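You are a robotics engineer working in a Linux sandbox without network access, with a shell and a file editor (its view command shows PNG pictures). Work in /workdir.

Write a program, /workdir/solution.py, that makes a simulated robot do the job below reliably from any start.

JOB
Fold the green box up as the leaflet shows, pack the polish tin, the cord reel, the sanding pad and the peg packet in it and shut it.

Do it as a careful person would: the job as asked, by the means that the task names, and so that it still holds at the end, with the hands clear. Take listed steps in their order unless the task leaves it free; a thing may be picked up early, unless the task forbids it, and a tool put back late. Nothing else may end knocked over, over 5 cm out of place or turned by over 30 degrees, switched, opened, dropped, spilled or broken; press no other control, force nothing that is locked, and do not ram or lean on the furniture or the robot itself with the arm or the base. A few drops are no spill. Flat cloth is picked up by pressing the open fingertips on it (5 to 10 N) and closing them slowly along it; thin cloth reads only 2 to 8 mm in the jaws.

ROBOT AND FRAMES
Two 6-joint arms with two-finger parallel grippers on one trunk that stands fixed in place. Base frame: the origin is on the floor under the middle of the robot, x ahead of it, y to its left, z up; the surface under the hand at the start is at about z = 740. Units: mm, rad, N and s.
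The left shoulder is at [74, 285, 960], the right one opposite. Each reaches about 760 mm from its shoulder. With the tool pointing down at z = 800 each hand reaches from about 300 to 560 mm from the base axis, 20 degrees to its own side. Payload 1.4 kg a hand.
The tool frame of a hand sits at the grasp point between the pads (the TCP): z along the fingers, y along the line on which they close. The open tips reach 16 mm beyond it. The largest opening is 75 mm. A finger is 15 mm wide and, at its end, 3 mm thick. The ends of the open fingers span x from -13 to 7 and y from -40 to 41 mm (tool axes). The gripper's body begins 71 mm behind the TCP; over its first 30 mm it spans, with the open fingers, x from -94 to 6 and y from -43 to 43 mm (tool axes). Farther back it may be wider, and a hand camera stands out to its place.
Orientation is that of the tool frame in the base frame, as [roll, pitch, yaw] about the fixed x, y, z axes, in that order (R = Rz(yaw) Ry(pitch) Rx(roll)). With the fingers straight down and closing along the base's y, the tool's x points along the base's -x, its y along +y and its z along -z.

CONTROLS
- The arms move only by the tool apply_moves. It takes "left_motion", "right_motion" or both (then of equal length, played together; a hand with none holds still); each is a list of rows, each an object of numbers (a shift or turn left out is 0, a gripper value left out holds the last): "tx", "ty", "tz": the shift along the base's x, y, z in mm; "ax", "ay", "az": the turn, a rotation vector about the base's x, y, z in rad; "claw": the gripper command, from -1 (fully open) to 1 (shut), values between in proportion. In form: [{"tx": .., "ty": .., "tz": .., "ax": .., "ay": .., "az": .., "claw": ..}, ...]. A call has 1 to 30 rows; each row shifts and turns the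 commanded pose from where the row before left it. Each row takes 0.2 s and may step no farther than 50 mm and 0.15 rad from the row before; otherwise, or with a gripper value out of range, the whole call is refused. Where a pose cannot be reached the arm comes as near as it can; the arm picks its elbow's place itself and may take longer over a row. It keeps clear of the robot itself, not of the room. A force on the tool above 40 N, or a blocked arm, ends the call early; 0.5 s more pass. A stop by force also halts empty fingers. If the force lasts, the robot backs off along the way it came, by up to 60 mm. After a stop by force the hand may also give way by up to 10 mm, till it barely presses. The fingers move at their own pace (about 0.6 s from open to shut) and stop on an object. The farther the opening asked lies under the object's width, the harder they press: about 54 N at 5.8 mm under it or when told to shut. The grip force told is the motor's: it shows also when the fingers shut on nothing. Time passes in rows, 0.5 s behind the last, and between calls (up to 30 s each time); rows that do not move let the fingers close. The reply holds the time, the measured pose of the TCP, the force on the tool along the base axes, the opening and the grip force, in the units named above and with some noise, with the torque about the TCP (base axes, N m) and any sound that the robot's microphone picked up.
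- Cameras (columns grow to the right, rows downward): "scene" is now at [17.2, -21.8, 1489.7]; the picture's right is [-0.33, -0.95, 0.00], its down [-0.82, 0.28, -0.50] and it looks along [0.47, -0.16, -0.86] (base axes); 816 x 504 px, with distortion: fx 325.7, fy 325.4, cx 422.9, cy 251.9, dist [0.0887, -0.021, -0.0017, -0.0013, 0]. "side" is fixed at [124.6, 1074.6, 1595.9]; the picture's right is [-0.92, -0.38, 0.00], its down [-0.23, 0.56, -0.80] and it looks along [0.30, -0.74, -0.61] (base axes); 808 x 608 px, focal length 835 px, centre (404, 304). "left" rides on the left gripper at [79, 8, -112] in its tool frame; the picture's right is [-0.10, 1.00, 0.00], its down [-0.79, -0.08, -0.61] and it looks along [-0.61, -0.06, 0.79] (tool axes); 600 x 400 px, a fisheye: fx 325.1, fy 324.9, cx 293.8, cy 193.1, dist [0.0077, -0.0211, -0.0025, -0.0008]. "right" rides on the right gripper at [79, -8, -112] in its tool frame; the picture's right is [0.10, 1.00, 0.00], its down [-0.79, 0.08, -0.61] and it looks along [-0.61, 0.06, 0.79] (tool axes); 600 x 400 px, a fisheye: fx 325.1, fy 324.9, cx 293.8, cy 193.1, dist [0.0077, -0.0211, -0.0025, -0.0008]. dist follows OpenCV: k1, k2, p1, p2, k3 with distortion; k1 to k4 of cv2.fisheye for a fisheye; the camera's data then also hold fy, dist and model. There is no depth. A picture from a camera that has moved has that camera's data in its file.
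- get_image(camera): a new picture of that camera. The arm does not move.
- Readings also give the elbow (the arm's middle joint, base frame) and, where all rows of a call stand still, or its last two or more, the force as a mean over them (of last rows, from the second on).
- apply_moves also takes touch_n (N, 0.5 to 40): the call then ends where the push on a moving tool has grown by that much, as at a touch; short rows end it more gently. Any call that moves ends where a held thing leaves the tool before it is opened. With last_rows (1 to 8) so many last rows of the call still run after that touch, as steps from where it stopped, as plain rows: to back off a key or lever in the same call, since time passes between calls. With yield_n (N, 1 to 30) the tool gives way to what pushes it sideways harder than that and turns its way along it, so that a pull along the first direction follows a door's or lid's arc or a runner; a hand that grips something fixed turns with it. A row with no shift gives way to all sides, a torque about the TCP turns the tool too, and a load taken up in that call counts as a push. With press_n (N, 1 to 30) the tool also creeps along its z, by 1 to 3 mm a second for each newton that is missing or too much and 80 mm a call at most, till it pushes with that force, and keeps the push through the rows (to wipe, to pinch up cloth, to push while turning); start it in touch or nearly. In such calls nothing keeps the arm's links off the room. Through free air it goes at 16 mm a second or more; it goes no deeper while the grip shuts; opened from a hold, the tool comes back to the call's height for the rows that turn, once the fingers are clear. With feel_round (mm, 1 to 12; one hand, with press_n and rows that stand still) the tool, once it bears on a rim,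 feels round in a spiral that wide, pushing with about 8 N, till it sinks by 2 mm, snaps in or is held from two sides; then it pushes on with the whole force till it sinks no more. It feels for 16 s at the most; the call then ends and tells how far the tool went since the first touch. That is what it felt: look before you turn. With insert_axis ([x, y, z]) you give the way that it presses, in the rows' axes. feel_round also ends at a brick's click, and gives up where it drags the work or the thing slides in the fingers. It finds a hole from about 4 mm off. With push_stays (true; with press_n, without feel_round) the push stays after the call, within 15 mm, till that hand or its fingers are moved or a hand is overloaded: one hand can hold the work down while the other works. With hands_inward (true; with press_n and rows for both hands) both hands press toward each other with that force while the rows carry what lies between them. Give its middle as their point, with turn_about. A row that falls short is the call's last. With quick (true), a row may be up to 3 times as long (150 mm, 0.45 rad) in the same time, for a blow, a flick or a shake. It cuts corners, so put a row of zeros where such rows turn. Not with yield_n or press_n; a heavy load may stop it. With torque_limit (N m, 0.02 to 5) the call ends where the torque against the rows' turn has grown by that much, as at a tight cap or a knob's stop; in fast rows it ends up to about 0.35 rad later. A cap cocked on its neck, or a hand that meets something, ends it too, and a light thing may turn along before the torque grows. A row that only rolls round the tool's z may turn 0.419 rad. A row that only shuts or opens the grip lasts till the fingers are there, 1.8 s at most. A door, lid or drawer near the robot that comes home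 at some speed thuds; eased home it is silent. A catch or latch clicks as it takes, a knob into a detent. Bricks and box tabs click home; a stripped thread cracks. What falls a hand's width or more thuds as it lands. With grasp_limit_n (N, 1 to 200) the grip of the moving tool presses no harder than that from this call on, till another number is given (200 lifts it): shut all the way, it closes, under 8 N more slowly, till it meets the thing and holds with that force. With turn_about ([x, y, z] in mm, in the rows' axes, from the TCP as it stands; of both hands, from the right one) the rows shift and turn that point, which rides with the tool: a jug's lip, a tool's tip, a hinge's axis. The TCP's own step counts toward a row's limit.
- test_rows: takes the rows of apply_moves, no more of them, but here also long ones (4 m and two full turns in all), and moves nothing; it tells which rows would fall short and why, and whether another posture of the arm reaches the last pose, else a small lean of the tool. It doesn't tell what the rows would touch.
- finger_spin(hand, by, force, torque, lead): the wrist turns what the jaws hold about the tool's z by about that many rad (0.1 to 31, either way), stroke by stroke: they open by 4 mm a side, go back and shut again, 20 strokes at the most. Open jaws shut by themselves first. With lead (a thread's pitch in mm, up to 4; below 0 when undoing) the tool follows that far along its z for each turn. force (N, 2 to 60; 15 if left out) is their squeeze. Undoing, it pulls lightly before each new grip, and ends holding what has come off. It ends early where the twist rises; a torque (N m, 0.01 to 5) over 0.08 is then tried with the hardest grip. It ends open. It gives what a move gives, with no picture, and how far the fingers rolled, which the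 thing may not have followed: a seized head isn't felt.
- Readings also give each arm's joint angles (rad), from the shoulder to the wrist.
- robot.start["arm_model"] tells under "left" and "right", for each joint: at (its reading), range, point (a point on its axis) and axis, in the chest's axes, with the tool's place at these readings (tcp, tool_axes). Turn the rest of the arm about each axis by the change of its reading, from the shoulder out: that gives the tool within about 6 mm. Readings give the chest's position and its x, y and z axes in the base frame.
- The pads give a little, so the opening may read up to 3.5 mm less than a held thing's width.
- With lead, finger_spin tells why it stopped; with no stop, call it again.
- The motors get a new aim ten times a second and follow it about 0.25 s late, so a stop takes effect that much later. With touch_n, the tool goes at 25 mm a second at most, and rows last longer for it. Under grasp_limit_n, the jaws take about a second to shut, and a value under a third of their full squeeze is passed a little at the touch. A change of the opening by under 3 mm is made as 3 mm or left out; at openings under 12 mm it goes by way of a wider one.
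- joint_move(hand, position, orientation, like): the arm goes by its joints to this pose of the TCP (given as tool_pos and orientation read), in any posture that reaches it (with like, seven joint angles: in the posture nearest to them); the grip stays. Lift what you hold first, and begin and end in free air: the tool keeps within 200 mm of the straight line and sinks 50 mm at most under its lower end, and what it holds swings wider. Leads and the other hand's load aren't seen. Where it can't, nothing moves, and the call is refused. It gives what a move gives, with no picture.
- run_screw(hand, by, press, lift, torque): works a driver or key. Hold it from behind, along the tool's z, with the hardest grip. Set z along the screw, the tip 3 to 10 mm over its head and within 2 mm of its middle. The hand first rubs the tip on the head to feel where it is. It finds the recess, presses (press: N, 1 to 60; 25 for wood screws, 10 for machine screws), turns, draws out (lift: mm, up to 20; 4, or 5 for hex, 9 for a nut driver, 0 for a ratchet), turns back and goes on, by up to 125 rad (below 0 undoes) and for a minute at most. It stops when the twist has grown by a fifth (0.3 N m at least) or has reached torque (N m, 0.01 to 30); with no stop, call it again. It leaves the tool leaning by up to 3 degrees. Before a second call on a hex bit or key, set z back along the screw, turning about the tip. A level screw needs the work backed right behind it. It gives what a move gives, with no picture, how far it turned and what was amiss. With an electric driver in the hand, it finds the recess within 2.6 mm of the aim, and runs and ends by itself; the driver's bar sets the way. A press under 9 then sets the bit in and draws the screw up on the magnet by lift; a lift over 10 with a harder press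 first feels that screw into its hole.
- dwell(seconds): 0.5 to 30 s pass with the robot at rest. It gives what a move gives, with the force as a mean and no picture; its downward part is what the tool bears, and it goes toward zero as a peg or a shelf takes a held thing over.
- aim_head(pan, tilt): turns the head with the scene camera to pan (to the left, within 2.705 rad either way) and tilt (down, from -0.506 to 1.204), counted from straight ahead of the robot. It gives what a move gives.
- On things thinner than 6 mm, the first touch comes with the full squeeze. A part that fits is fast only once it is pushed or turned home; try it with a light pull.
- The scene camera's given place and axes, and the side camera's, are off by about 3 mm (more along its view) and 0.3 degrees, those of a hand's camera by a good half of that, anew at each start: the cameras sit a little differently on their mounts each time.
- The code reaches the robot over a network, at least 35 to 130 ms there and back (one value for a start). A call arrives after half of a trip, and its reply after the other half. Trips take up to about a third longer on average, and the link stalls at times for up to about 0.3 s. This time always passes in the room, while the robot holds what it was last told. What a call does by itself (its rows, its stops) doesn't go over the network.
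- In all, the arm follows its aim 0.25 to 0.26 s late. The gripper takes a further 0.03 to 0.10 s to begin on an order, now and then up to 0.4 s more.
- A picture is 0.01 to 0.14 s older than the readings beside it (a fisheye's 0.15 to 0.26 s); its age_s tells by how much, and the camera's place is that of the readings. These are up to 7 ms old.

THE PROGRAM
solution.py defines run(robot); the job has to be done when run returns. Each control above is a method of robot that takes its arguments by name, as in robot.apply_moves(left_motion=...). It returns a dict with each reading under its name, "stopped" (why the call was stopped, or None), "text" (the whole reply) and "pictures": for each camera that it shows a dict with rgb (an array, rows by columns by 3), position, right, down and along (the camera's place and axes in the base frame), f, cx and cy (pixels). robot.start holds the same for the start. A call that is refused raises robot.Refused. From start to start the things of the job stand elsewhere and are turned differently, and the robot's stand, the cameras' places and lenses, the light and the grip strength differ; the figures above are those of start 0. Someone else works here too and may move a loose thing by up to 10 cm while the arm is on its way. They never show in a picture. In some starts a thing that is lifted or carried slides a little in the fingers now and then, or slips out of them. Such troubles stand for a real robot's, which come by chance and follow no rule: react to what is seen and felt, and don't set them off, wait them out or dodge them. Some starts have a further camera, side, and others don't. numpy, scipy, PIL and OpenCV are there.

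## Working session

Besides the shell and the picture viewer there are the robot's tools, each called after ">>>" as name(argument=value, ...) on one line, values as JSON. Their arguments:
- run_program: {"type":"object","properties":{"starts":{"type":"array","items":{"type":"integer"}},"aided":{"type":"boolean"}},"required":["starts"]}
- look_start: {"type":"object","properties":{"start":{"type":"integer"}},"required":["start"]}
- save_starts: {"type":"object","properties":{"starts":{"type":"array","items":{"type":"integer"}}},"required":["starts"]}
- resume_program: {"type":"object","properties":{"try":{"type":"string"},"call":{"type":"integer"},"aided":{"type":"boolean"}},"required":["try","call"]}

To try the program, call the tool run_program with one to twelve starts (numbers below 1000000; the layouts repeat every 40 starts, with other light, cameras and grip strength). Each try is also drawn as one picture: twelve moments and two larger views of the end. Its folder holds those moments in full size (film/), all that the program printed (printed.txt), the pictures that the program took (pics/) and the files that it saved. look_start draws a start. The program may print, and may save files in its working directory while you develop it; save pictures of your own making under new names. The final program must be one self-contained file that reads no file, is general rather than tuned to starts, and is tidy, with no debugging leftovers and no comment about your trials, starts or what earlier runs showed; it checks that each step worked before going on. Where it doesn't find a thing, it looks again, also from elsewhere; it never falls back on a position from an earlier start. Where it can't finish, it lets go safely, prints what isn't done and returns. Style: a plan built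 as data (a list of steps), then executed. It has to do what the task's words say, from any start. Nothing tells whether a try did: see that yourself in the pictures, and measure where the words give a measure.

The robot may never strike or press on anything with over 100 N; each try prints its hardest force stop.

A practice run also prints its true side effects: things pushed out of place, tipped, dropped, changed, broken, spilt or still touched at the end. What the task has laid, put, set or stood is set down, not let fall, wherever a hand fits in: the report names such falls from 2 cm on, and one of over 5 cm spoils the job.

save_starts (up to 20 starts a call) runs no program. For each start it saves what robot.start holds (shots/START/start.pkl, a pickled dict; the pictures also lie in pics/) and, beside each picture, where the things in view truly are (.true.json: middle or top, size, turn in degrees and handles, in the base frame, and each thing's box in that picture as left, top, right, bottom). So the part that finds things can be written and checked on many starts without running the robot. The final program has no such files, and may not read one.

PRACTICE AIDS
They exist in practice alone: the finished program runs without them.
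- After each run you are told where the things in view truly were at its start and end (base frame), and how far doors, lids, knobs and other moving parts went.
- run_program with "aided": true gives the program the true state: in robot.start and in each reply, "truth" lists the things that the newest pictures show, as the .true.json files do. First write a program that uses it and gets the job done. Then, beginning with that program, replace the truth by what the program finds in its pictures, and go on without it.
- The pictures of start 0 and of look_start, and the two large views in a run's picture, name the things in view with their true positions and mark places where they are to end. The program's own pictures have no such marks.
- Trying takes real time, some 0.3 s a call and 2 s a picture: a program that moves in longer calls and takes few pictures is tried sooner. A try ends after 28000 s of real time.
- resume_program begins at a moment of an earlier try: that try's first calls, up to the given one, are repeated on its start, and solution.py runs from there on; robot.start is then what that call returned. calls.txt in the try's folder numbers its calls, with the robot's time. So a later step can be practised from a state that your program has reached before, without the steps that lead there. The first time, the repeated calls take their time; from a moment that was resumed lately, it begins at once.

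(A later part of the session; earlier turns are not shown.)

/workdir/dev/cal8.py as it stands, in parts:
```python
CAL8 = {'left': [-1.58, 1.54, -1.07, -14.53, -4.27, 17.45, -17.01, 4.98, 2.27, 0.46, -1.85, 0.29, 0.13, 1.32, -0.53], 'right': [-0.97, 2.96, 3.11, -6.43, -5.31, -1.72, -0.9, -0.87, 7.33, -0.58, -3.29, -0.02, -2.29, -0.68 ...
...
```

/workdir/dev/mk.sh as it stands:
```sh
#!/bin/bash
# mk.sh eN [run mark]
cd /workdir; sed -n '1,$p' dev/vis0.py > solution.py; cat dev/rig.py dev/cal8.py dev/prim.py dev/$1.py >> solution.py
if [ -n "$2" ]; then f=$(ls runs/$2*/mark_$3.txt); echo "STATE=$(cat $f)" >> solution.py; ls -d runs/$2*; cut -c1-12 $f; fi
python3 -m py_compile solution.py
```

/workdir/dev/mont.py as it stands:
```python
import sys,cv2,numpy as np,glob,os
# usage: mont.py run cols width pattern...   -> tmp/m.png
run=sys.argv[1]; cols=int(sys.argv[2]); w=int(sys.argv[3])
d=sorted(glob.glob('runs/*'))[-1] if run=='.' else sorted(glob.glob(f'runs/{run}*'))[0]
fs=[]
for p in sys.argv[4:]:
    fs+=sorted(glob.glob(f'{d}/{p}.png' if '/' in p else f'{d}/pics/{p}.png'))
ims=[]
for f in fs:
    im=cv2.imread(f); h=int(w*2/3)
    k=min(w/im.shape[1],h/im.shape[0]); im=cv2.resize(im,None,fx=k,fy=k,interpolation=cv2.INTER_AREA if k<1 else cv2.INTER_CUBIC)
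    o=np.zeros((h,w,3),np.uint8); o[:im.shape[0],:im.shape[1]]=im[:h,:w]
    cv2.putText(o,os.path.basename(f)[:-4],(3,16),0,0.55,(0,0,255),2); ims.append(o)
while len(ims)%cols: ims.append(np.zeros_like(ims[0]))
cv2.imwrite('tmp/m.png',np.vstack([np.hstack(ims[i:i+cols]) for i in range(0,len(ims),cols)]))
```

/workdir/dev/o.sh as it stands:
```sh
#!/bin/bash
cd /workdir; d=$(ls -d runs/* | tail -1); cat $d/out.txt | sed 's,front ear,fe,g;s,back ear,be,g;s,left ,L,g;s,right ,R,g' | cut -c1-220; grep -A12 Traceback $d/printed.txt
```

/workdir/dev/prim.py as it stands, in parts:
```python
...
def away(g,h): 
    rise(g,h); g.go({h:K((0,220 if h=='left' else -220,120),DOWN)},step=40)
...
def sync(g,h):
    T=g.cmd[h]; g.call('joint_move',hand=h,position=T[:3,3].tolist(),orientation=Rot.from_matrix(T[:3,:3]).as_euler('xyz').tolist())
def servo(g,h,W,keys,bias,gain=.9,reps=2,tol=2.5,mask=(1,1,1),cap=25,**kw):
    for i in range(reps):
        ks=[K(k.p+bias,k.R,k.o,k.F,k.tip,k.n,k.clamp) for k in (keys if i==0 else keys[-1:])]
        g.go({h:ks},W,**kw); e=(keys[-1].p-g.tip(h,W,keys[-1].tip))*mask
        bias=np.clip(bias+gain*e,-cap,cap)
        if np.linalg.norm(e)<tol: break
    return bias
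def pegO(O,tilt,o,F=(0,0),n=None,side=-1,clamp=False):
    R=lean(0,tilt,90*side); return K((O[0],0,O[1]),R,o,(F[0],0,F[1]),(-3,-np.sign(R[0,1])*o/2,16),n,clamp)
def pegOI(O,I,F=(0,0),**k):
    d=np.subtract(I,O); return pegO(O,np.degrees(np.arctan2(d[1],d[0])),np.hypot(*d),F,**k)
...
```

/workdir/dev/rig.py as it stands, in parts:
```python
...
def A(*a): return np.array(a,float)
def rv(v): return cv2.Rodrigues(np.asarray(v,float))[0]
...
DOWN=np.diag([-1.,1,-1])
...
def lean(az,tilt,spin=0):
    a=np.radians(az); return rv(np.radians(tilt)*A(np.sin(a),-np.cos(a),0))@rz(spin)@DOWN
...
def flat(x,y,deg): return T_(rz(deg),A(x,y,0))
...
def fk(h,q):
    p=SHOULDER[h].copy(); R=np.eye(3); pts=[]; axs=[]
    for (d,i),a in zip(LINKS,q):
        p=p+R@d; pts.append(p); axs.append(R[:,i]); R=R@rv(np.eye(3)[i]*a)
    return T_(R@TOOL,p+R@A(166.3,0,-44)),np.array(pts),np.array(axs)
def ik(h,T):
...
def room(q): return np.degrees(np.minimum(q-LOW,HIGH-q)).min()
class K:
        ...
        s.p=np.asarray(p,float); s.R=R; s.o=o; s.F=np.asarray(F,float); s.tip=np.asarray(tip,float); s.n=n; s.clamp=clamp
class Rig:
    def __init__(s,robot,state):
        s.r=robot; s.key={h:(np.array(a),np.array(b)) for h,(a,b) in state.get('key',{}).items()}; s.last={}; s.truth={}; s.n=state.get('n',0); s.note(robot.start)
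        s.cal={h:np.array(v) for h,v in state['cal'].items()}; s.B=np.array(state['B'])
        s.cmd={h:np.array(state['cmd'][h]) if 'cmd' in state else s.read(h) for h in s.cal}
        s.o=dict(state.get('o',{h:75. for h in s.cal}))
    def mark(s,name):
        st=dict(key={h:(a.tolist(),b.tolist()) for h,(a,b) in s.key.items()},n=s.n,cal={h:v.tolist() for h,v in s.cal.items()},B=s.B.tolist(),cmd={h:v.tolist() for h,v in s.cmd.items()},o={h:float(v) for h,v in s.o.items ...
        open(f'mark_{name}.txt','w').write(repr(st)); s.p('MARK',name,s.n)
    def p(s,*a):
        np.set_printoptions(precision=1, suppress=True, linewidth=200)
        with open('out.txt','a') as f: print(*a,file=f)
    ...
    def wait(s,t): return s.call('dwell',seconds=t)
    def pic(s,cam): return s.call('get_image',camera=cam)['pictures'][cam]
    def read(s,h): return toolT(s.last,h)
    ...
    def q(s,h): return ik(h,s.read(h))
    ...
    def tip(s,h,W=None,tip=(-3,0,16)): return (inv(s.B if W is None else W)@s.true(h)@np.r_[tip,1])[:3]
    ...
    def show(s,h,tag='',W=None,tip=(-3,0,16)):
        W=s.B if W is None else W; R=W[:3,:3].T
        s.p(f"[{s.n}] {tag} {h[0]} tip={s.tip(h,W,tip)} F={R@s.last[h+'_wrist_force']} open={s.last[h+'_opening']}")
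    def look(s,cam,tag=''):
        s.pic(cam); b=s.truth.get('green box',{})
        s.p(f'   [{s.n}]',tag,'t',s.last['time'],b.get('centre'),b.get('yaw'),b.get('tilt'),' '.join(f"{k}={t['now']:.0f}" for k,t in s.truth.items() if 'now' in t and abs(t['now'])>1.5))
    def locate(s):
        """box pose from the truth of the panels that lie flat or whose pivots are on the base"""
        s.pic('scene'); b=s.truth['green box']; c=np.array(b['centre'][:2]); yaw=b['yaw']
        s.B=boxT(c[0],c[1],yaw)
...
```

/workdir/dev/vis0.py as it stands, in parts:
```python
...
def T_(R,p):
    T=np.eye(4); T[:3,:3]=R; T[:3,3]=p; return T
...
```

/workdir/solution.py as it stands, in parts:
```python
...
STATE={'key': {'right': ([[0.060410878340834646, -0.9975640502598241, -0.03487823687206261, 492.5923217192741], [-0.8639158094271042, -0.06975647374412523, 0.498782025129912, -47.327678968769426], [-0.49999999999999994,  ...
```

```bash
cd /workdir; cat > dev/e22.py <<'E'
def run(robot):
    g=Rig(robot,STATE); h='right'; g.locate()
    W=g.B@flat(0,-86.5,90); b=A(0,0,0)
    def go(*keys,**kw):
        nonlocal b
        b=servo(g,h,W,list(keys),b,step=8,**kw); k=keys[-1]; g.show(h,f'{k.p[[0,2]]} b={b} I={g.tip(h,W,k.tip*A(1,-1,1))}',W,k.tip); g.look(h)
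    g.go({h:pegO((-95,100),55,0)},W,step=40); sync(g,h)
    g.go({h:[pegO((-70,14),55,0),pegO((-28,18),55,0)]},W)
    go(pegO((-12,40),50,0,(2,0)))
    go(pegO((-9,42),55,62,(2,0),n=6)); g.mark('f')
    go(pegOI((-9,41),(36,66),(1,-1)))
    go(pegOI((-9,39),(38,54),(0,-2)))
    go(pegOI((-9,36),(37,43),(-1,-3)))
    go(pegOI((-8,31),(33,32),(-1,-3)))
    go(pegOI((-6,22),(25,22),(0,-3)))
    go(pegOI((-3,17),(16,17),(0,-2)))
    g.go({h:pegO((-2,16),0,9,n=5,clamp=True)},W,grasp_limit_n=30); g.show(h); g.look(h)
    g.o[h]=9
    g.go({h:[pegO((-15,16),0,36,n=4),pegO((-15,90),0,36)]},W)
    away(g,'right'); away(g,'left'); g.locate(); g.look(h); g.pic('side'); g.mark('g')
E
sed -i "s/ if 'now' in t and abs(t\['now'\])>1.5))/ if 'now' in t and abs(t['now'])>1.5 and k not in s.hide))/; s/^class Rig:/class Rig:\n    hide=()/" dev/rig.py
sed -i "s/g=Rig(robot,STATE); h='right'; g.locate()/g=Rig(robot,STATE); h='right'; g.locate(); g.hide=('left back ear','right back ear')/" dev/e22.py
sed -i "s/for k,t in s.truth.items() if 'now'/for k,t in sorted(s.truth.items()) if 'now'/" dev/rig.py
dev/mk.sh e22 036 r
```

```text
runs/036_start8
{'key': {'ri
```

>>> resume_program(try="036_start8", call=220, aided=true)

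```text
start 8: the program ran to its end; ended at 542 s after 36 calls; force stops 1, the hardest at 40 N; side effects: none; picture: runs/037_start8/film.png
truly, at the start (base frame, mm): green box middle [384.0, -27.0, 741.0], turned 3.0 degrees; polish tin middle [382.0, -286.0, 750.0], turned 178.0 degrees; green box inside top [384.0, -25.0, 743.0], turned 3.0 degrees; cord reel middle [547.0, -278.0, 751.0], turned 79.0 degrees; sanding pad middle [291.0, -368.0, 750.0], turned -25.0 degrees; peg packet middle [245.0, -227.0, 750.0], turned 78.0 degrees; green box left side middle [274.0, -32.0, 741.0], turned to 0.0 degrees (shut 90.0, open 0.0); green box left back ear middle [269.0, 78.0, 741.0], turned to 0.0 degrees (shut 90.0, open 0.0); green box left front ear middle [280.0, -145.0, 741.0], turned to -0.0 degrees (shut 90.0, open 0.0); green box back wall middle [379.0, 84.0, 741.0], turned to -0.0 degrees (shut 90.0, open 0.0); green box front wall middle [390.0, -138.0, 741.0], turned to -0.0 degrees (shut 90.0, open 0.0); green box wall top middle [391.0, -165.0, 741.0], turned to -0.0 degrees (shut 90.0, open 0.0); green box left lid wing middle [273.0, 187.0, 741.0], turned to 0.0 degrees (shut 90.0, open 0.0); green box inner wall middle [393.0, -192.0, 741.0], turned to 0.0 degrees (shut 90.0, open 0.0); green box right side middle [495.0, -21.0, 741.0], turned to 0.0 degrees (shut 90.0, open 0.0); green box lid middle [374.0, 189.0, 741.0], turned to 0.0 degrees (shut 90.0, open 0.0)
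truly, at the end (base frame, mm): green box middle [376.0, 2.0, 742.0], turned 4.0 degrees; polish tin middle [420.0, -422.0, 750.0], turned 178.0 degrees; green box inside top [376.0, 4.0, 743.0], turned 4.0 degrees; cord reel middle [547.0, -278.0, 751.0], turned 79.0 degrees; sanding pad middle [291.0, -368.0, 750.0], turned -25.0 degrees; peg packet middle [245.0, -227.0, 750.0], turned 78.0 degrees; green box inner wall middle [385.0, -131.0, 794.0], turned to 48.0 degrees (shut 90.0, open 0.0); green box right back ear middle [440.0, 100.0, 772.0], turned to 67.3 degrees (shut 90.0, open 0.0); green box wall top middle [385.0, -128.0, 768.0], turned to 11.7 degrees (shut 90.0, open 0.0); green box front wall middle [383.0, -105.0, 753.0], turned to 29.7 degrees (shut 90.0, open 0.0); green box back wall middle [368.0, 113.0, 742.0], turned to -0.0 degrees (shut 90.0, open 0.0); green box left back ear middle [300.0, 89.0, 772.0], turned to 73.0 degrees (shut 90.0, open 0.0); green box left front ear middle [314.0, -95.0, 773.0], turned to 70.7 degrees (shut 90.0, open 0.0); green box right front ear middle [450.0, -86.0, 773.0], turned to 69.7 degrees (shut 90.0, open 0.0); green box right side middle [470.0, 9.0, 764.0], turned to 71.0 degrees (shut 90.0, open 0.0); green box lid middle [361.0, 218.0, 741.0], turned to 0.0 degrees (shut 90.0, open 0.0)
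truly, parts that move: green box left side turns from 90 (shut) to 0 (open) degrees: 0 at the start, 0 to 87.8 on the way, 71.3 at the end; green box left back ear turns from 90 (shut) to 0 (open) degrees: 0 at the start, -0.1 to 129.2 on the way, 73 at the end; green box left front ear turns from 90 (shut) to 0 (open) degrees: -0 at the start, -0.4 to 123.8 on the way, 70.7 at the end; green box back wall turns from 90 (shut) to 0 (open) degrees: -0 at the start, -0 to 0.3 on the way, -0 at the end; green box front wall turns from 90 (shut) to 0 (open) degrees: -0 at the start, -0.3 to 72 on the way, 29.7 at the end; green box wall top turns from 90 (shut) to 0 (open) degrees: -0 at the start, -0 to 26.6 on the way, 11.7 at the end; green box left lid wing turns from 90 (shut) to 0 (open) degrees: 0 at the start, 0 to 0 on the way, 0 at the end; green box inner wall turns from 90 (shut) to 0 (open) degrees: 0 at the start, -1.2 to 95.5 on the way, 48 at the end
```

```bash
cd /workdir; dev/o.sh
```

```text
[226] [-12.  40.] b=[ 5.01 -2.56  9.76] I=[-13.39   1.33  38.84] r tip=[-13.39   1.33  38.84] F=[-1.92 -0.27 -3.2 ] open=0.0
   [227]  t 515.4 [379.0, -42.0, 741.0] 4.0 0 front wall=70 inner wall=48 Lfe=82 Lside=71 Rfe=82 Rside=70 wall top=10
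  [228] TEXT stopped in row 4 (Lhand): the force on the tool passed its limit at 40 N (the readings are from after the stop); the commanded pose is now the measured one
   SHORT/STOP stopped in row 4 (Lhand): the force on the tool passed its limit at 40 N (the readings are from after the stop); the commanded pose is now the measured one
[229] [-9. 42.] b=[-0.4 -3.   7.1] I=[ 53.4   0.4 112.5] r tip=[17.7  0.8 61.9] F=[-0.1 -2.4 -0.8] open=61.5
   [230]  t 519.0 [376.0, 8.0, 741.0] 4.0 0 front wall=41 inner wall=54 Lfe=71 Lside=71 Rfe=70 Rside=71 wall top=12
MARK f 230
[231] [-9. 41.] b=[-1.1 -2.1  7.1] I=[37.  -0.9 65.8] r tip=[-8.1 -1.  41.1] F=[ 0.6  0.2 -1. ] open=50.7
   [232]  t 521.2 [376.0, 8.0, 742.0] 4.0 0 front wall=41 inner wall=54 Lfe=71 Lside=71 Rfe=70 Rside=71 wall top=12
[234] [-9. 39.] b=[ 3.3 -3.   8.5] I=[36.9  0.4 52. ] r tip=[-10.3   0.2  37.6] F=[-1.6  4.4  0.9] open=50.7
   [235]  t 523.0 [376.0, 8.0, 742.0] 4.0 0 front wall=41 inner wall=54 Lfe=71 Lside=71 Rfe=70 Rside=71 wall top=12
[237] [-9. 36.] b=[ 7.4 -5.1 11.2] I=[36.1  0.6 41.3] r tip=[-10.    0.5  35.6] F=[-1.1  1.8 -0.3] open=47.7
   [238]  t 524.8 [376.0, 8.0, 742.0] 4.0 0 front wall=41 inner wall=54 Lfe=71 Lside=71 Rfe=70 Rside=71 wall top=12
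[239] [-8. 31.] b=[ 6.4 -4.4 10.4] I=[34.1 -0.6 31.8] r tip=[-6.9 -0.8 31.9] F=[-0.7  2.3  0.6] open=40.8
   [240]  t 525.8 [376.0, 8.0, 742.0] 4.0 0 front wall=41 inner wall=54 Lfe=71 Lside=71 Rfe=70 Rside=71 wall top=12
[242] [-6. 22.] b=[ 0.1 -3.3 11. ] I=[27.   0.3 20.1] r tip=[-4.   0.3 20.6] F=[ 0. -1. -1.] open=30.9
   [243]  t 527.6 [375.0, 8.0, 742.0] 4.0 0 front wall=38 inner wall=54 Lfe=71 Lside=71 Rfe=70 Rside=71 wall top=12
[245] [-3. 17.] b=[-3.8 -3.   5.1] I=[17.8 -0.3 19.8] r tip=[-1.2 -0.2 19.8] F=[ 1.  -0.5  2.2] open=19.2
   [246]  t 529.2 [376.0, 2.0, 742.0] 4.0 0 front wall=35 inner wall=54 Lfe=71 Lside=71 Rfe=70 Rside=71 wall top=13
[247]  r tip=[  1.2 -74.8  27.6] F=[1.  0.1 6.2] open=10.5
   [248]  t 530.8 [376.0, 2.0, 741.0] 4.0 0 front wall=46 inner wall=33 Lfe=70 Lside=71 Rfe=70 Rside=71 wall top=21
   [255]  t 541.8 [376.0, 2.0, 742.0] 4.0 0 front wall=30 inner wall=48 Lfe=71 Lside=71 Rfe=70 Rside=71 wall top=12
MARK g 256
```

```bash
cd /workdir; ls runs/037_start8/pics | grep png | head -5 | tr '\n' ' '; sed -n '226,231p' runs/037_start8/calls.txt | cut -c1-300; python3 - <<'E'
import glob,os
fs=sorted(glob.glob('runs/037_start8/pics/*.png'))
n=[os.path.basename(f)[:-4] for f in fs]; print(n)
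os.system('python3 dev/mont.py 037 2 600 '+' '.join(n[:4]))
E
```

```text
257_right.png 258_scene.png 264_right.png 267_right.png 269_right.png 226 515.4 s apply_moves
227 515.5 s get_image
228 516.7 s apply_moves
229 519.0 s apply_moves
230 519.1 s get_image
231 521.2 s apply_moves
['257_right', '258_scene', '264_right', '267_right', '269_right', '272_right', '275_right', '277_right', '280_right', '283_right', '285_right', '292_scene', '293_right', '294_side']
```

View /workdir/tmp/m.png

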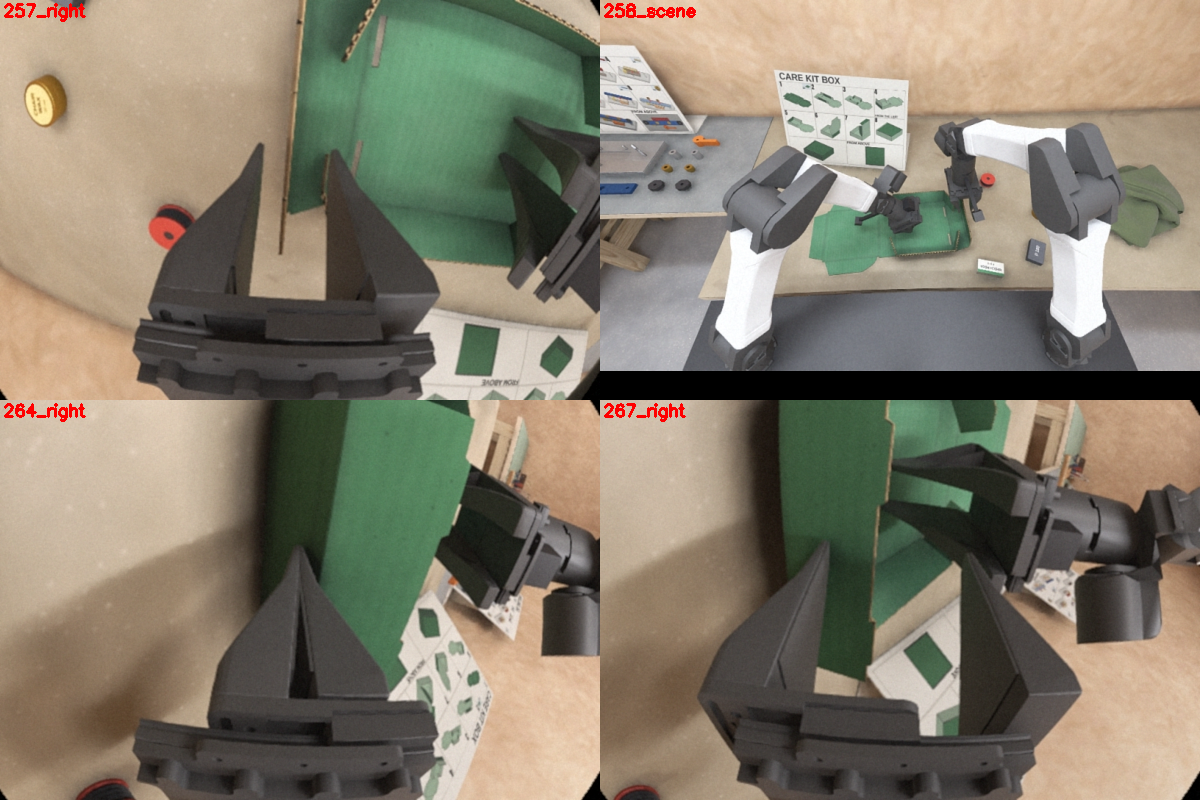

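```bash
cd /workdir; python3 - <<'E'
s=open('dev/e22.py').read()
s=s.replace("g.go({h:pegO((-95,100),55,0)},W,step=40); sync(g,h)","g.wait(1); g.show('left'); g.go({'left':K((0,35,3),lean(-90,38,-90),F=(0,0,-11),tip=(5,0,16),n=3)}); g.show('left')\n    g.go({h:pegO((-95,100),55,0)},W,step=40); sync(g,h); g.show('left')")
s=s.replace("; g.look(h)\n    g.wait","; g.look(h); g.p('        LF',g.last['left_wrist_force'])\n    g.wait")
open('dev/e22.py','w').write(s)
E
dev/mk.sh e22 036 r
```

```text
runs/036_start8
{'key': {'ri
```

>>> resume_program(try="036_start8", call=220, aided=true)

```text
start 8: the program ran to its end; ended at 544 s after 38 calls; force stops 1, the hardest at 40 N; side effects: none; picture: runs/038_start8/film.png
truly, at the start (base frame, mm): green box middle [384.0, -27.0, 741.0], turned 3.0 degrees; polish tin middle [382.0, -286.0, 750.0], turned 178.0 degrees; green box inside top [384.0, -25.0, 743.0], turned 3.0 degrees; cord reel middle [547.0, -278.0, 751.0], turned 79.0 degrees; sanding pad middle [291.0, -368.0, 750.0], turned -25.0 degrees; peg packet middle [245.0, -227.0, 750.0], turned 78.0 degrees; green box left side middle [274.0, -32.0, 741.0], turned to 0.0 degrees (shut 90.0, open 0.0); green box left back ear middle [269.0, 78.0, 741.0], turned to 0.0 degrees (shut 90.0, open 0.0); green box left front ear middle [280.0, -145.0, 741.0], turned to -0.0 degrees (shut 90.0, open 0.0); green box back wall middle [379.0, 84.0, 741.0], turned to -0.0 degrees (shut 90.0, open 0.0); green box front wall middle [390.0, -138.0, 741.0], turned to -0.0 degrees (shut 90.0, open 0.0); green box wall top middle [391.0, -165.0, 741.0], turned to -0.0 degrees (shut 90.0, open 0.0); green box left lid wing middle [273.0, 187.0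, 741.0], turned to 0.0 degrees (shut 90.0, open 0.0); green box inner wall middle [393.0, -192.0, 741.0], turned to 0.0 degrees (shut 90.0, open 0.0); green box right side middle [495.0, -21.0, 741.0], turned to 0.0 degrees (shut 90.0, open 0.0); green box lid middle [374.0, 189.0, 741.0], turned to 0.0 degrees (shut 90.0, open 0.0)
truly, at the end (base frame, mm): green box middle [375.0, -1.0, 742.0], turned 4.0 degrees; polish tin middle [420.0, -422.0, 750.0], turned 178.0 degrees; green box inside top [375.0, 1.0, 743.0], turned 4.0 degrees; cord reel middle [547.0, -278.0, 751.0], turned 79.0 degrees; sanding pad middle [291.0, -368.0, 750.0], turned -25.0 degrees; peg packet middle [245.0, -227.0, 750.0], turned 78.0 degrees; green box inner wall middle [385.0, -133.0, 797.0], turned to 40.5 degrees (shut 90.0, open 0.0); green box right back ear middle [440.0, 98.0, 773.0], turned to 67.2 degrees (shut 90.0, open 0.0); green box wall top middle [385.0, -129.0, 771.0], turned to 11.1 degrees (shut 90.0, open 0.0); green box back wall middle [368.0, 110.0, 742.0], turned to -0.0 degrees (shut 90.0, open 0.0); green box left back ear middle [299.0, 85.0, 773.0], turned to 73.0 degrees (shut 90.0, open 0.0); green box lid middle [360.0, 215.0, 741.0], turned to 0.0 degrees (shut 90.0, open 0.0); green box front wall middle [383.0, -107.0, 755.0], turned to 34.2 degrees (shut 90.0, open 0.0); green box right lid wing middle [460.0, 225.0, 742.0], turned to 0.0 degrees (shut 90.0, open 0.0); green box left front ear middle [314.0, -98.0, 773.0], turned to 70.7 degrees (shut 90.0, open 0.0); green box right front ear middle [451.0, -89.0, 773.0], turned to 69.7 degrees (shut 90.0, open 0.0)
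truly, parts that move: green box left side turns from 90 (shut) to 0 (open) degrees: 0 at the start, 0 to 72.5 on the way, 70.5 at the end; green box left back ear turns from 90 (shut) to 0 (open) degrees: 0 at the start, 0 to 73.2 on the way, 73 at the end; green box left front ear turns from 90 (shut) to 0 (open) degrees: -0 at the start, -0 to 81.8 on the way, 70.7 at the end; green box back wall turns from 90 (shut) to 0 (open) degrees: -0 at the start, -0 to 0.2 on the way, -0 at the end; green box front wall turns from 90 (shut) to 0 (open) degrees: -0 at the start, -0 to 70 on the way, 34.2 at the end; green box wall top turns from 90 (shut) to 0 (open) degrees: -0 at the start, -0 to 18.3 on the way, 11.1 at the end; green box left lid wing turns from 90 (shut) to 0 (open) degrees: 0 at the start, 0 to 0 on the way, 0 at the end; green box inner wall turns from 90 (shut) to 0 (open) degrees: 0 at the start, 0 to 71.8 on the way, 40.5 at the end
```

```bash
cd /workdir; dev/o.sh
```

```text
[222]  l tip=[-0.78 34.91  4.64] F=[-0.88  4.57 20.5 ] open=30.3
[223]  l tip=[ 0.2 33.4  5.6] F=[-2.2  3.  13.5] open=30.3
[225]  l tip=[ 0.3 33.4  5.7] F=[-0.1  2.9 13.3] open=30.3
[228] [-12.  40.] b=[ 5.  -3.  10.5] I=[-13.6   1.4  38. ] r tip=[-13.6   1.4  38. ] F=[-3.2  2.  -3.5] open=0.0
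   [229]  t 518.1 [379.0, -42.0, 741.0] 4.0 0 front wall=70 inner wall=48 Lfe=82 Lside=71 Rfe=82 Rside=71 wall top=10
        LF [-0.6, 2.2, 12.0]
  [230] TEXT stopped in row 5 (Lhand): the force on the tool passed its limit at 40 N (the readings are from after the stop); the commanded pose is now the measured one
   SHORT/STOP stopped in row 5 (Lhand): the force on the tool passed its limit at 40 N (the readings are from after the stop); the commanded pose is now the measured one
[231] [-9. 42.] b=[ 0.6 -3.7  5.1] I=[ 47.8   1.8 114.3] r tip=[12.4  2.1 63.4] F=[-0.4 -0.9  0.2] open=62.1
   [232]  t 521.7 [375.0, -5.0, 741.0] 4.0 0 front wall=48 inner wall=54 Lfe=71 Lside=71 Rfe=71 Rside=70 wall top=12
        LF [0.8, 1.0, -0.4]
MARK f 232
[233] [-9. 41.] b=[-0.1 -3.4  4.7] I=[36.8 -0.5 66.4] r tip=[-8.2 -0.4 41.4] F=[-1.   2.7  0.3] open=51.3
   [234]  t 523.4 [375.0, -3.0, 741.0] 4.0 0 front wall=42 inner wall=54 Lfe=71 Lside=71 Rfe=70 Rside=70 wall top=12
        LF [0.8, 0.3, -0.6]
[236] [-9. 39.] b=[ 3.8 -4.1  7.1] I=[37.8  0.  53.2] r tip=[-9.3  0.2 38.5] F=[-0.5  1.7  0.5] open=48.3
   [237]  t 525.1 [375.0, -3.0, 741.0] 4.0 0 front wall=42 inner wall=54 Lfe=71 Lside=71 Rfe=70 Rside=70 wall top=12
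        LF [0.0, 0.2, -0.2]
[239] [-9. 36.] b=[ 8.  -6.2  9.7] I=[37.4  0.2 41.4] r tip=[-8.8  0.3 35.5] F=[-2.2  4.3  1. ] open=48.3
   [240]  t 526.9 [375.0, -3.0, 741.0] 4.0 0 front wall=42 inner wall=54 Lfe=71 Lside=71 Rfe=70 Rside=70 wall top=12
        LF [0.5, 0.5, 0.4]
[241] [-8. 31.] b=[ 7.9 -5.1  9.9] I=[33.2 -1.4 30.8] r tip=[-7.8 -1.3 30.7] F=[-0.6 -0.3 -0.4] open=41.4
   [242]  t 528.0 [375.0, -3.0, 741.0] 4.0 0 front wall=42 inner wall=54 Lfe=71 Lside=71 Rfe=70 Rside=70 wall top=12
        LF [0.3, 0.5, 0.3]
[244] [-6. 22.] b=[ 2.7 -5.5  9.3] I=[26.8  0.8 21.2] r tip=[-4.2  0.9 21.4] F=[ 0.4 -1.2 -0.6] open=31.5
   [245]  t 529.8 [375.0, -3.0, 741.0] 4.0 0 front wall=42 inner wall=54 Lfe=71 Lside=71 Rfe=70 Rside=70 wall top=12
        LF [0.6, -0.3, 0.5]
  [246] TEXT stopped in row 1 (Rhand): the held thing Lthe tool; the commanded pose is now the measured one
   SHORT/STOP stopped in row 1 (Rhand): the held thing Lthe tool; the commanded pose is now the measured one
[247] [-3. 17.] b=[-3.3 -5.1  0.5] I=[18.7 -0.8 22.2] r tip=[-0.3 -0.8 22. ] F=[2.4 0.  2.3] open=18.0
   [248]  t 531.7 [375.0, -1.0, 742.0] 4.0 0 front wall=43 inner wall=54 Lfe=71 Lside=71 Rfe=70 Rside=70 wall top=13
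        LF [-0.2, -0.1, -0.4]
[249]  r tip=[  1.6 -70.   30.9] F=[0.1 1.4 7.5] open=8.4
   [250]  t 533.4 [376.0, -1.0, 742.0] 4.0 0 front wall=58 inner wall=21 Lfe=76 Lside=70 Rfe=76 Rside=70 wall top=18
   [257]  t 544.0 [375.0, -1.0, 742.0] 4.0 0 front wall=34 inner wall=40 Lfe=71 Lside=70 Rfe=70 Rside=70 wall top=11
MARK g 258
```

```bash
cd /workdir; cat > dev/e23.py <<'E'
def run(robot):
    g=Rig(robot,STATE); h='right'; g.locate(); g.hide=('left back ear','right back ear')
    W=g.B@flat(0,-86.5,90); b=A(0,0,0)
    g.go({h:pegO((-95,100),55,0)},W,step=40); sync(g,h)
    g.go({h:[pegO((-70,14),55,0),pegO((-28,18),55,0)]},W)
    b=servo(g,h,W,[pegO((-12,40),50,0,(2,0))],b,step=8)
    for o in (10,20,30,40,50,62):
        k=pegO((-12+o/20,40+o/30),50+o/12,o,(2,0)); k.p=k.p+b
        ok=g.go({h:k},W); g.show(h,o,W,k.tip); g.show('left'); g.look(h); g.pic('left'); g.p(g.last['left_elbow'],g.last['right_elbow'])
        if not ok: break
E
dev/mk.sh e23 036 r
```

```text
runs/036_start8
{'key': {'ri
```

>>> resume_program(try="036_start8", call=220, aided=true)

```text
start 8: the program ran to its end; ended at 524 s after 24 calls; force stops 0; side effects: kit box is still touched; kit box front is still touched; picture: runs/039_start8/film.png
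truly, at the start (base frame, mm): green box middle [384.0, -27.0, 741.0], turned 3.0 degrees; polish tin middle [382.0, -286.0, 750.0], turned 178.0 degrees; green box inside top [384.0, -25.0, 743.0], turned 3.0 degrees; cord reel middle [547.0, -278.0, 751.0], turned 79.0 degrees; sanding pad middle [291.0, -368.0, 750.0], turned -25.0 degrees; peg packet middle [245.0, -227.0, 750.0], turned 78.0 degrees; green box left side middle [274.0, -32.0, 741.0], turned to 0.0 degrees (shut 90.0, open 0.0); green box left back ear middle [269.0, 78.0, 741.0], turned to 0.0 degrees (shut 90.0, open 0.0); green box left front ear middle [280.0, -145.0, 741.0], turned to -0.0 degrees (shut 90.0, open 0.0); green box back wall middle [379.0, 84.0, 741.0], turned to -0.0 degrees (shut 90.0, open 0.0); green box front wall middle [390.0, -138.0, 741.0], turned to -0.0 degrees (shut 90.0, open 0.0); green box wall top middle [391.0, -165.0, 741.0], turned to -0.0 degrees (shut 90.0, open 0.0); green box left lid wing middle [273.0, 187.0, 741.0], turned to 0.0 degrees (shut 90.0, open 0.0); green box inner wall middle [393.0, -192.0, 741.0], turned to 0.0 degrees (shut 90.0, open 0.0); green box right side middle [495.0, -21.0, 741.0], turned to 0.0 degrees (shut 90.0, open 0.0); green box lid middle [374.0, 189.0, 741.0], turned to 0.0 degrees (shut 90.0, open 0.0)
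truly, at the end (base frame, mm): green box middle [379.0, -42.0, 741.0], turned 4.0 degrees; polish tin middle [420.0, -422.0, 750.0], turned 178.0 degrees; green box inside top [379.0, -40.0, 743.0], turned 4.0 degrees; cord reel middle [547.0, -278.0, 751.0], turned 79.0 degrees; sanding pad middle [291.0, -368.0, 750.0], turned -25.0 degrees; peg packet middle [245.0, -227.0, 750.0], turned 78.0 degrees; green box inner wall middle [385.0, -122.0, 810.0], turned to 53.2 degrees (shut 90.0, open 0.0); green box wall top middle [386.0, -140.0, 792.0], turned to 11.9 degrees (shut 90.0, open 0.0); green box front wall middle [386.0, -134.0, 765.0], turned to 75.4 degrees (shut 90.0, open 0.0); green box back wall middle [372.0, 69.0, 742.0], turned to 0.3 degrees (shut 90.0, open 0.0); green box left front ear middle [319.0, -132.0, 774.0], turned to 84.1 degrees (shut 90.0, open 0.0); green box right front ear middle [452.0, -123.0, 774.0], turned to 84.0 degrees (shut 90.0, open 0.0); green box left back ear middle [304.0, 44.0, 772.0], turned to 73.2 degrees (shut 90.0, open 0.0); green box right back ear middle [443.0, 56.0, 772.0], turned to 67.4 degrees (shut 90.0, open 0.0); green box left side middle [285.0, -48.0, 764.0], turned to 71.4 degrees (shut 90.0, open 0.0); green box right side middle [473.0, -35.0, 764.0], turned to 71.1 degrees (shut 90.0, open 0.0)
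truly, parts that move: green box left side turns from 90 (shut) to 0 (open) degrees: 0 at the start, 0 to 72.5 on the way, 71.4 at the end; green box left back ear turns from 90 (shut) to 0 (open) degrees: 0 at the start, 0 to 73.2 on the way, 73.2 at the end; green box left front ear turns from 90 (shut) to 0 (open) degrees: -0 at the start, -0 to 88.3 on the way, 84.1 at the end; green box back wall turns from 90 (shut) to 0 (open) degrees: -0 at the start, -0 to 0.3 on the way, 0.3 at the end; green box front wall turns from 90 (shut) to 0 (open) degrees: -0 at the start, -0 to 84.4 on the way, 75.4 at the end; green box wall top turns from 90 (shut) to 0 (open) degrees: -0 at the start, -0 to 12.1 on the way, 11.9 at the end; green box left lid wing turns from 90 (shut) to 0 (open) degrees: 0 at the start, 0 to 0 on the way, 0 at the end; green box inner wall turns from 90 (shut) to 0 (open) degrees: 0 at the start, 0 to 53.3 on the way, 53.2 at the end
```

```bash
cd /workdir; dev/o.sh; python3 - <<'E'
import glob,os
fs=sorted(glob.glob(sorted(glob.glob('runs/*'))[-1]+'/pics/*.png'))
n=[os.path.basename(f)[:-4] for f in fs]
os.system('python3 dev/mont.py . 2 600 '+' '.join(n[-4:]))
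E
```

```text
[227] 10 r tip=[-12.7    0.67  39.98] F=[-2.47  0.47 -2.9 ] open=9.6
[227]  l tip=[-0.8 34.9  4.7] F=[-1.3  4.7 20.9] open=30.3
   [228]  t 516.9 [379.0, -42.0, 741.0] 4.0 0 front wall=82 inner wall=48 Lfe=87 Lside=71 Rfe=87 Rside=70 wall top=10
[217.0, 187.0, 1159.1] [259.2, -282.9, 1153.0]
[230] 20 r tip=[-8.1 -0.9 46.5] F=[-1.6  0.3 -0.8] open=19.5
[230]  l tip=[-0.8 34.9  4.5] F=[-2.2  3.6 20.7] open=30.3
   [231]  t 518.2 [379.0, -42.0, 741.0] 4.0 0 front wall=84 inner wall=48 Lfe=88 Lside=71 Rfe=88 Rside=71 wall top=11
[217.0, 187.0, 1159.1] [257.0, -282.3, 1155.9]
[233] 30 r tip=[-6.4 -1.1 47.6] F=[-2.3 -1.1 -2.1] open=29.7
[233]  l tip=[-0.8 34.9  4.5] F=[-2.1  4.4 21.8] open=30.3
   [234]  t 519.6 [379.0, -42.0, 741.0] 4.0 0 front wall=80 inner wall=51 Lfe=86 Lside=71 Rfe=86 Rside=71 wall top=12
[217.0, 187.0, 1159.1] [255.1, -280.0, 1157.1]
[236] 40 r tip=[-7.6 -1.1 45.7] F=[-2.  -0.1 -0.5] open=39.9
[236]  l tip=[-0.8 34.9  4.5] F=[-1.3  4.  21.5] open=30.3
   [237]  t 521.2 [379.0, -42.0, 741.0] 4.0 0 front wall=78 inner wall=52 Lfe=85 Lside=71 Rfe=85 Rside=71 wall top=12
[217.0, 187.0, 1159.1] [254.0, -280.0, 1157.0]
[239] 50 r tip=[-8.8 -0.8 44.5] F=[-1.9  0.3 -2. ] open=50.1
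[239]  l tip=[-0.8 34.9  4.5] F=[-1.9  4.7 20.6] open=30.3
   [240]  t 522.6 [379.0, -42.0, 741.0] 4.0 0 front wall=76 inner wall=53 Lfe=84 Lside=71 Rfe=84 Rside=71 wall top=12
[217.0, 187.0, 1159.1] [253.0, -279.2, 1159.0]
[242] 62 r tip=[-8.8 -1.1 42.9] F=[-1.3 -1.8 -2.3] open=62.4
[242]  l tip=[-0.8 34.9  4.5] F=[-2.3  4.7 20.9] open=30.3
   [243]  t 523.5 [379.0, -42.0, 741.0] 4.0 0 front wall=75 inner wall=53 Lfe=84 Lside=71 Rfe=84 Rside=71 wall top=12
[217.0, 187.0, 1159.1] [251.9, -279.0, 1159.0]
```

View /workdir/tmp/m.png

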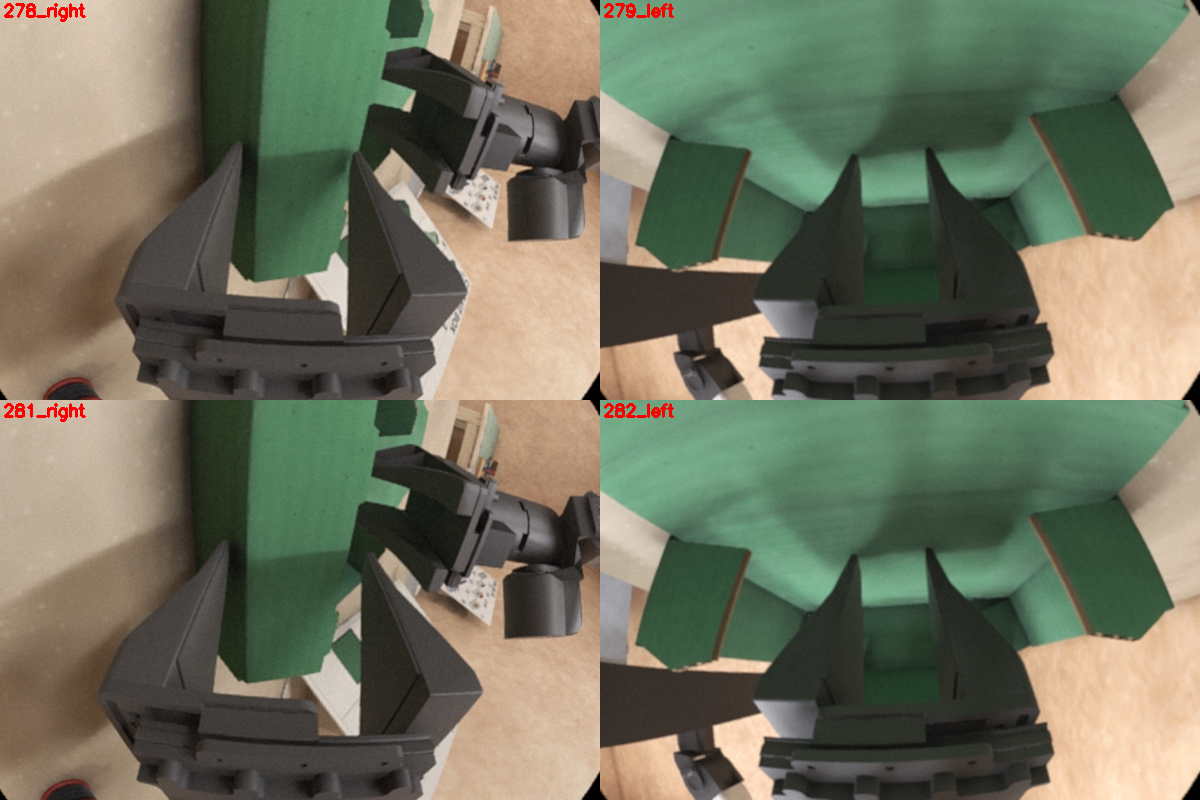

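```bash
cd /workdir; cat > dev/e24.py <<'E'
STATE=dict(cal=CAL8,B=np.eye(4).tolist())
def run(robot):
    g=Rig(robot,STATE); rng=np.random.default_rng(1); I=np.eye(4); out=[]
    g.go({'left':K((300,250,960),DOWN),'right':K((300,-250,960),DOWN)},I)
    for h in g.cal: sync(g,h)
    for i in range(28):
        keys={}
        for h,sg in (('left',1),('right',-1)):
            while 1:
                p=A(rng.uniform(300,480),sg*rng.uniform(130,300),rng.uniform(880,920)); R=lean(-90*sg+rng.uniform(-80,80),rng.uniform(0,55),sg*rng.uniform(-110,60))
                T=T_(R,p-R@A(-3,0,16)); q=ik(h,T)
                if room(q)>15 and np.linalg.norm(fk(h,q)[0][:3,3]-T[:3,3])<1 and (T@A(80,0,-112,1))[2]>900: break
            keys[h]=K(p,R)
        for j in range(4):
            if j: keys={h:K(k.p+rng.normal(0,(12,6,3)[j-1],3),rv(rng.normal(0,.03,3))@k.R) for h,k in keys.items()}
            c0={h:ik(h,g.cmd[h]) for h in keys}
            ok=g.go(keys,I,step=30 if j==0 else 8)
            if not ok:
                for h in g.cal: sync(g,h)
                continue
            r1={h:g.q(h) for h in keys}
            if j==3: g.wait(2)
            for h in keys: out.append((h,j,c0[h],ik(h,g.cmd[h]),r1[h],g.q(h),g.last[h+'_wrist_force']))
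    pickle.dump(out,open('free.pkl','wb'))
E
dev/mk.sh e24
```

```text
(no output)
```

>>> run_program(starts=[8,48], aided=true)

```text
start 8: the program ran to its end; ended at 258 s after 143 calls; force stops 0; side effects: none; picture: runs/040_start8/film.png
truly, at the start (base frame, mm): green box middle [384.0, -27.0, 741.0], turned 3.0 degrees; polish tin middle [382.0, -286.0, 750.0], turned 178.0 degrees; green box inside top [384.0, -25.0, 743.0], turned 3.0 degrees; cord reel middle [547.0, -278.0, 751.0], turned 79.0 degrees; sanding pad middle [291.0, -368.0, 750.0], turned -25.0 degrees; peg packet middle [245.0, -227.0, 750.0], turned 78.0 degrees; green box left side middle [274.0, -32.0, 741.0], turned to 0.0 degrees (shut 90.0, open 0.0); green box left back ear middle [269.0, 78.0, 741.0], turned to 0.0 degrees (shut 90.0, open 0.0); green box left front ear middle [280.0, -145.0, 741.0], turned to -0.0 degrees (shut 90.0, open 0.0); green box back wall middle [379.0, 84.0, 741.0], turned to -0.0 degrees (shut 90.0, open 0.0); green box front wall middle [390.0, -138.0, 741.0], turned to -0.0 degrees (shut 90.0, open 0.0); green box wall top middle [391.0, -165.0, 741.0], turned to -0.0 degrees (shut 90.0, open 0.0); green box left lid wing middle [273.0, 187.0, 741.0], turned to 0.0 degrees (shut 90.0, open 0.0); green box inner wall middle [393.0, -192.0, 741.0], turned to 0.0 degrees (shut 90.0, open 0.0); green box right side middle [495.0, -21.0, 741.0], turned to 0.0 degrees (shut 90.0, open 0.0); green box lid middle [374.0, 189.0, 741.0], turned to 0.0 degrees (shut 90.0, open 0.0)
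truly, at the end (base frame, mm): green box middle [384.0, -27.0, 741.0], turned 3.0 degrees; polish tin middle [382.0, -286.0, 750.0], turned 178.0 degrees; green box inside top [384.0, -25.0, 743.0], turned 3.0 degrees; cord reel middle [547.0, -278.0, 751.0], turned 79.0 degrees; sanding pad middle [291.0, -368.0, 750.0], turned -25.0 degrees; peg packet middle [245.0, -227.0, 750.0], turned 78.0 degrees; green box inner wall middle [393.0, -192.0, 741.0], turned to 0.0 degrees (shut 90.0, open 0.0); green box left lid wing middle [273.0, 187.0, 741.0], turned to 0.0 degrees (shut 90.0, open 0.0); green box wall top middle [391.0, -165.0, 741.0], turned to -0.0 degrees (shut 90.0, open 0.0); green box front wall middle [390.0, -138.0, 741.0], turned to -0.0 degrees (shut 90.0, open 0.0); green box lid middle [374.0, 189.0, 741.0], turned to 0.0 degrees (shut 90.0, open 0.0); green box lid flap middle [369.0, 290.0, 741.0], turned to 0.0 degrees (shut 90.0, open 0.0); green box right front ear middle [500.0, -134.0, 741.0], turned to -0.0 degrees (shut 90.0, open 0.0); green box left back ear middle [269.0, 78.0, 741.0], turned to 0.0 degrees (shut 90.0, open 0.0); green box back wall middle [379.0, 84.0, 741.0], turned to -0.0 degrees (shut 90.0, open 0.0); green box left front ear middle [280.0, -145.0, 741.0], turned to -0.0 degrees (shut 90.0, open 0.0)
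truly, parts that move: green box left side turns from 90 (shut) to 0 (open) degrees: 0 at the start, 0 to 0 on the way, 0 at the end; green box left back ear turns from 90 (shut) to 0 (open) degrees: 0 at the start, 0 to 0 on the way, 0 at the end; green box left front ear turns from 90 (shut) to 0 (open) degrees: -0 at the start, -0 to -0 on the way, -0 at the end; green box back wall turns from 90 (shut) to 0 (open) degrees: -0 at the start, -0 to -0 on the way, -0 at the end; green box front wall turns from 90 (shut) to 0 (open) degrees: -0 at the start, -0 to -0 on the way, -0 at the end; green box wall top turns from 90 (shut) to 0 (open) degrees: -0 at the start, -0 to -0 on the way, -0 at the end; green box left lid wing turns from 90 (shut) to 0 (open) degrees: 0 at the start, 0 to 0 on the way, 0 at the end; green box inner wall turns from 90 (shut) to 0 (open) degrees: 0 at the start, 0 to 0 on the way, 0 at the end

start 48: the program ran to its end; ended at 264 s after 143 calls; force stops 0; side effects: none; picture: runs/040_start48/film.png
truly, at the start (base frame, mm): green box middle [384.0, -27.0, 741.0], turned 3.0 degrees; polish tin middle [382.0, -287.0, 750.0], turned 178.0 degrees; green box inside top [384.0, -25.0, 743.0], turned 3.0 degrees; cord reel middle [547.0, -278.0, 751.0], turned 79.0 degrees; sanding pad middle [291.0, -368.0, 750.0], turned -25.0 degrees; peg packet middle [245.0, -227.0, 750.0], turned 78.0 degrees; green box left side middle [274.0, -33.0, 741.0], turned to 0.0 degrees (shut 90.0, open 0.0); green box left front ear middle [280.0, -145.0, 741.0], turned to -0.0 degrees (shut 90.0, open 0.0); green box left back ear middle [269.0, 78.0, 741.0], turned to 0.0 degrees (shut 90.0, open 0.0); green box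 front wall middle [390.0, -138.0, 741.0], turned to -0.0 degrees (shut 90.0, open 0.0); green box back wall middle [379.0, 84.0, 741.0], turned to -0.0 degrees (shut 90.0, open 0.0); green box wall top middle [391.0, -165.0, 741.0], turned to -0.0 degrees (shut 90.0, open 0.0); green box inner wall middle [393.0, -192.0, 741.0], turned to 0.0 degrees (shut 90.0, open 0.0); green box left lid wing middle [273.0, 187.0, 741.0], turned to 0.0 degrees (shut 90.0, open 0.0); green box right side middle [495.0, -22.0, 741.0], turned to 0.0 degrees (shut 90.0, open 0.0); green box right front ear middle [500.0, -134.0, 741.0], turned to -0.0 degrees (shut 90.0, open 0.0)
truly, at the end (base frame, mm): green box middle [384.0, -27.0, 741.0], turned 3.0 degrees; polish tin middle [382.0, -287.0, 750.0], turned 178.0 degrees; green box inside top [384.0, -25.0, 743.0], turned 3.0 degrees; cord reel middle [547.0, -278.0, 751.0], turned 79.0 degrees; sanding pad middle [291.0, -368.0, 750.0], turned -25.0 degrees; peg packet middle [245.0, -227.0, 750.0], turned 78.0 degrees; green box left lid wing middle [273.0, 187.0, 741.0], turned to 0.0 degrees (shut 90.0, open 0.0); green box inner wall middle [393.0, -192.0, 741.0], turned to 0.0 degrees (shut 90.0, open 0.0); green box wall top middle [391.0, -165.0, 741.0], turned to -0.0 degrees (shut 90.0, open 0.0); green box lid middle [374.0, 189.0, 741.0], turned to 0.0 degrees (shut 90.0, open 0.0); green box front wall middle [390.0, -138.0, 741.0], turned to -0.0 degrees (shut 90.0, open 0.0); green box lid flap middle [369.0, 290.0, 741.0], turned to 0.0 degrees (shut 90.0, open 0.0); green box right front ear middle [500.0, -134.0, 741.0], turned to -0.0 degrees (shut 90.0, open 0.0); green box left back ear middle [269.0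, 78.0, 741.0], turned to 0.0 degrees (shut 90.0, open 0.0); green box back wall middle [379.0, 84.0, 741.0], turned to -0.0 degrees (shut 90.0, open 0.0); green box left front ear middle [280.0, -145.0, 741.0], turned to -0.0 degrees (shut 90.0, open 0.0)
truly, parts that move: green box left side turns from 90 (shut) to 0 (open) degrees: 0 at the start, 0 to 0 on the way, 0 at the end; green box left front ear turns from 90 (shut) to 0 (open) degrees: -0 at the start, -0 to -0 on the way, -0 at the end; green box left back ear turns from 90 (shut) to 0 (open) degrees: 0 at the start, 0 to 0 on the way, 0 at the end; green box front wall turns from 90 (shut) to 0 (open) degrees: -0 at the start, -0 to -0 on the way, -0 at the end; green box back wall turns from 90 (shut) to 0 (open) degrees: -0 at the start, -0 to -0 on the way, -0 at the end; green box wall top turns from 90 (shut) to 0 (open) degrees: -0 at the start, -0 to -0 on the way, -0 at the end; green box inner wall turns from 90 (shut) to 0 (open) degrees: 0 at the start, 0 to 0 on the way, 0 at the end; green box left lid wing turns from 90 (shut) to 0 (open) degrees: 0 at the start, 0 to 0 on the way, 0 at the end
```

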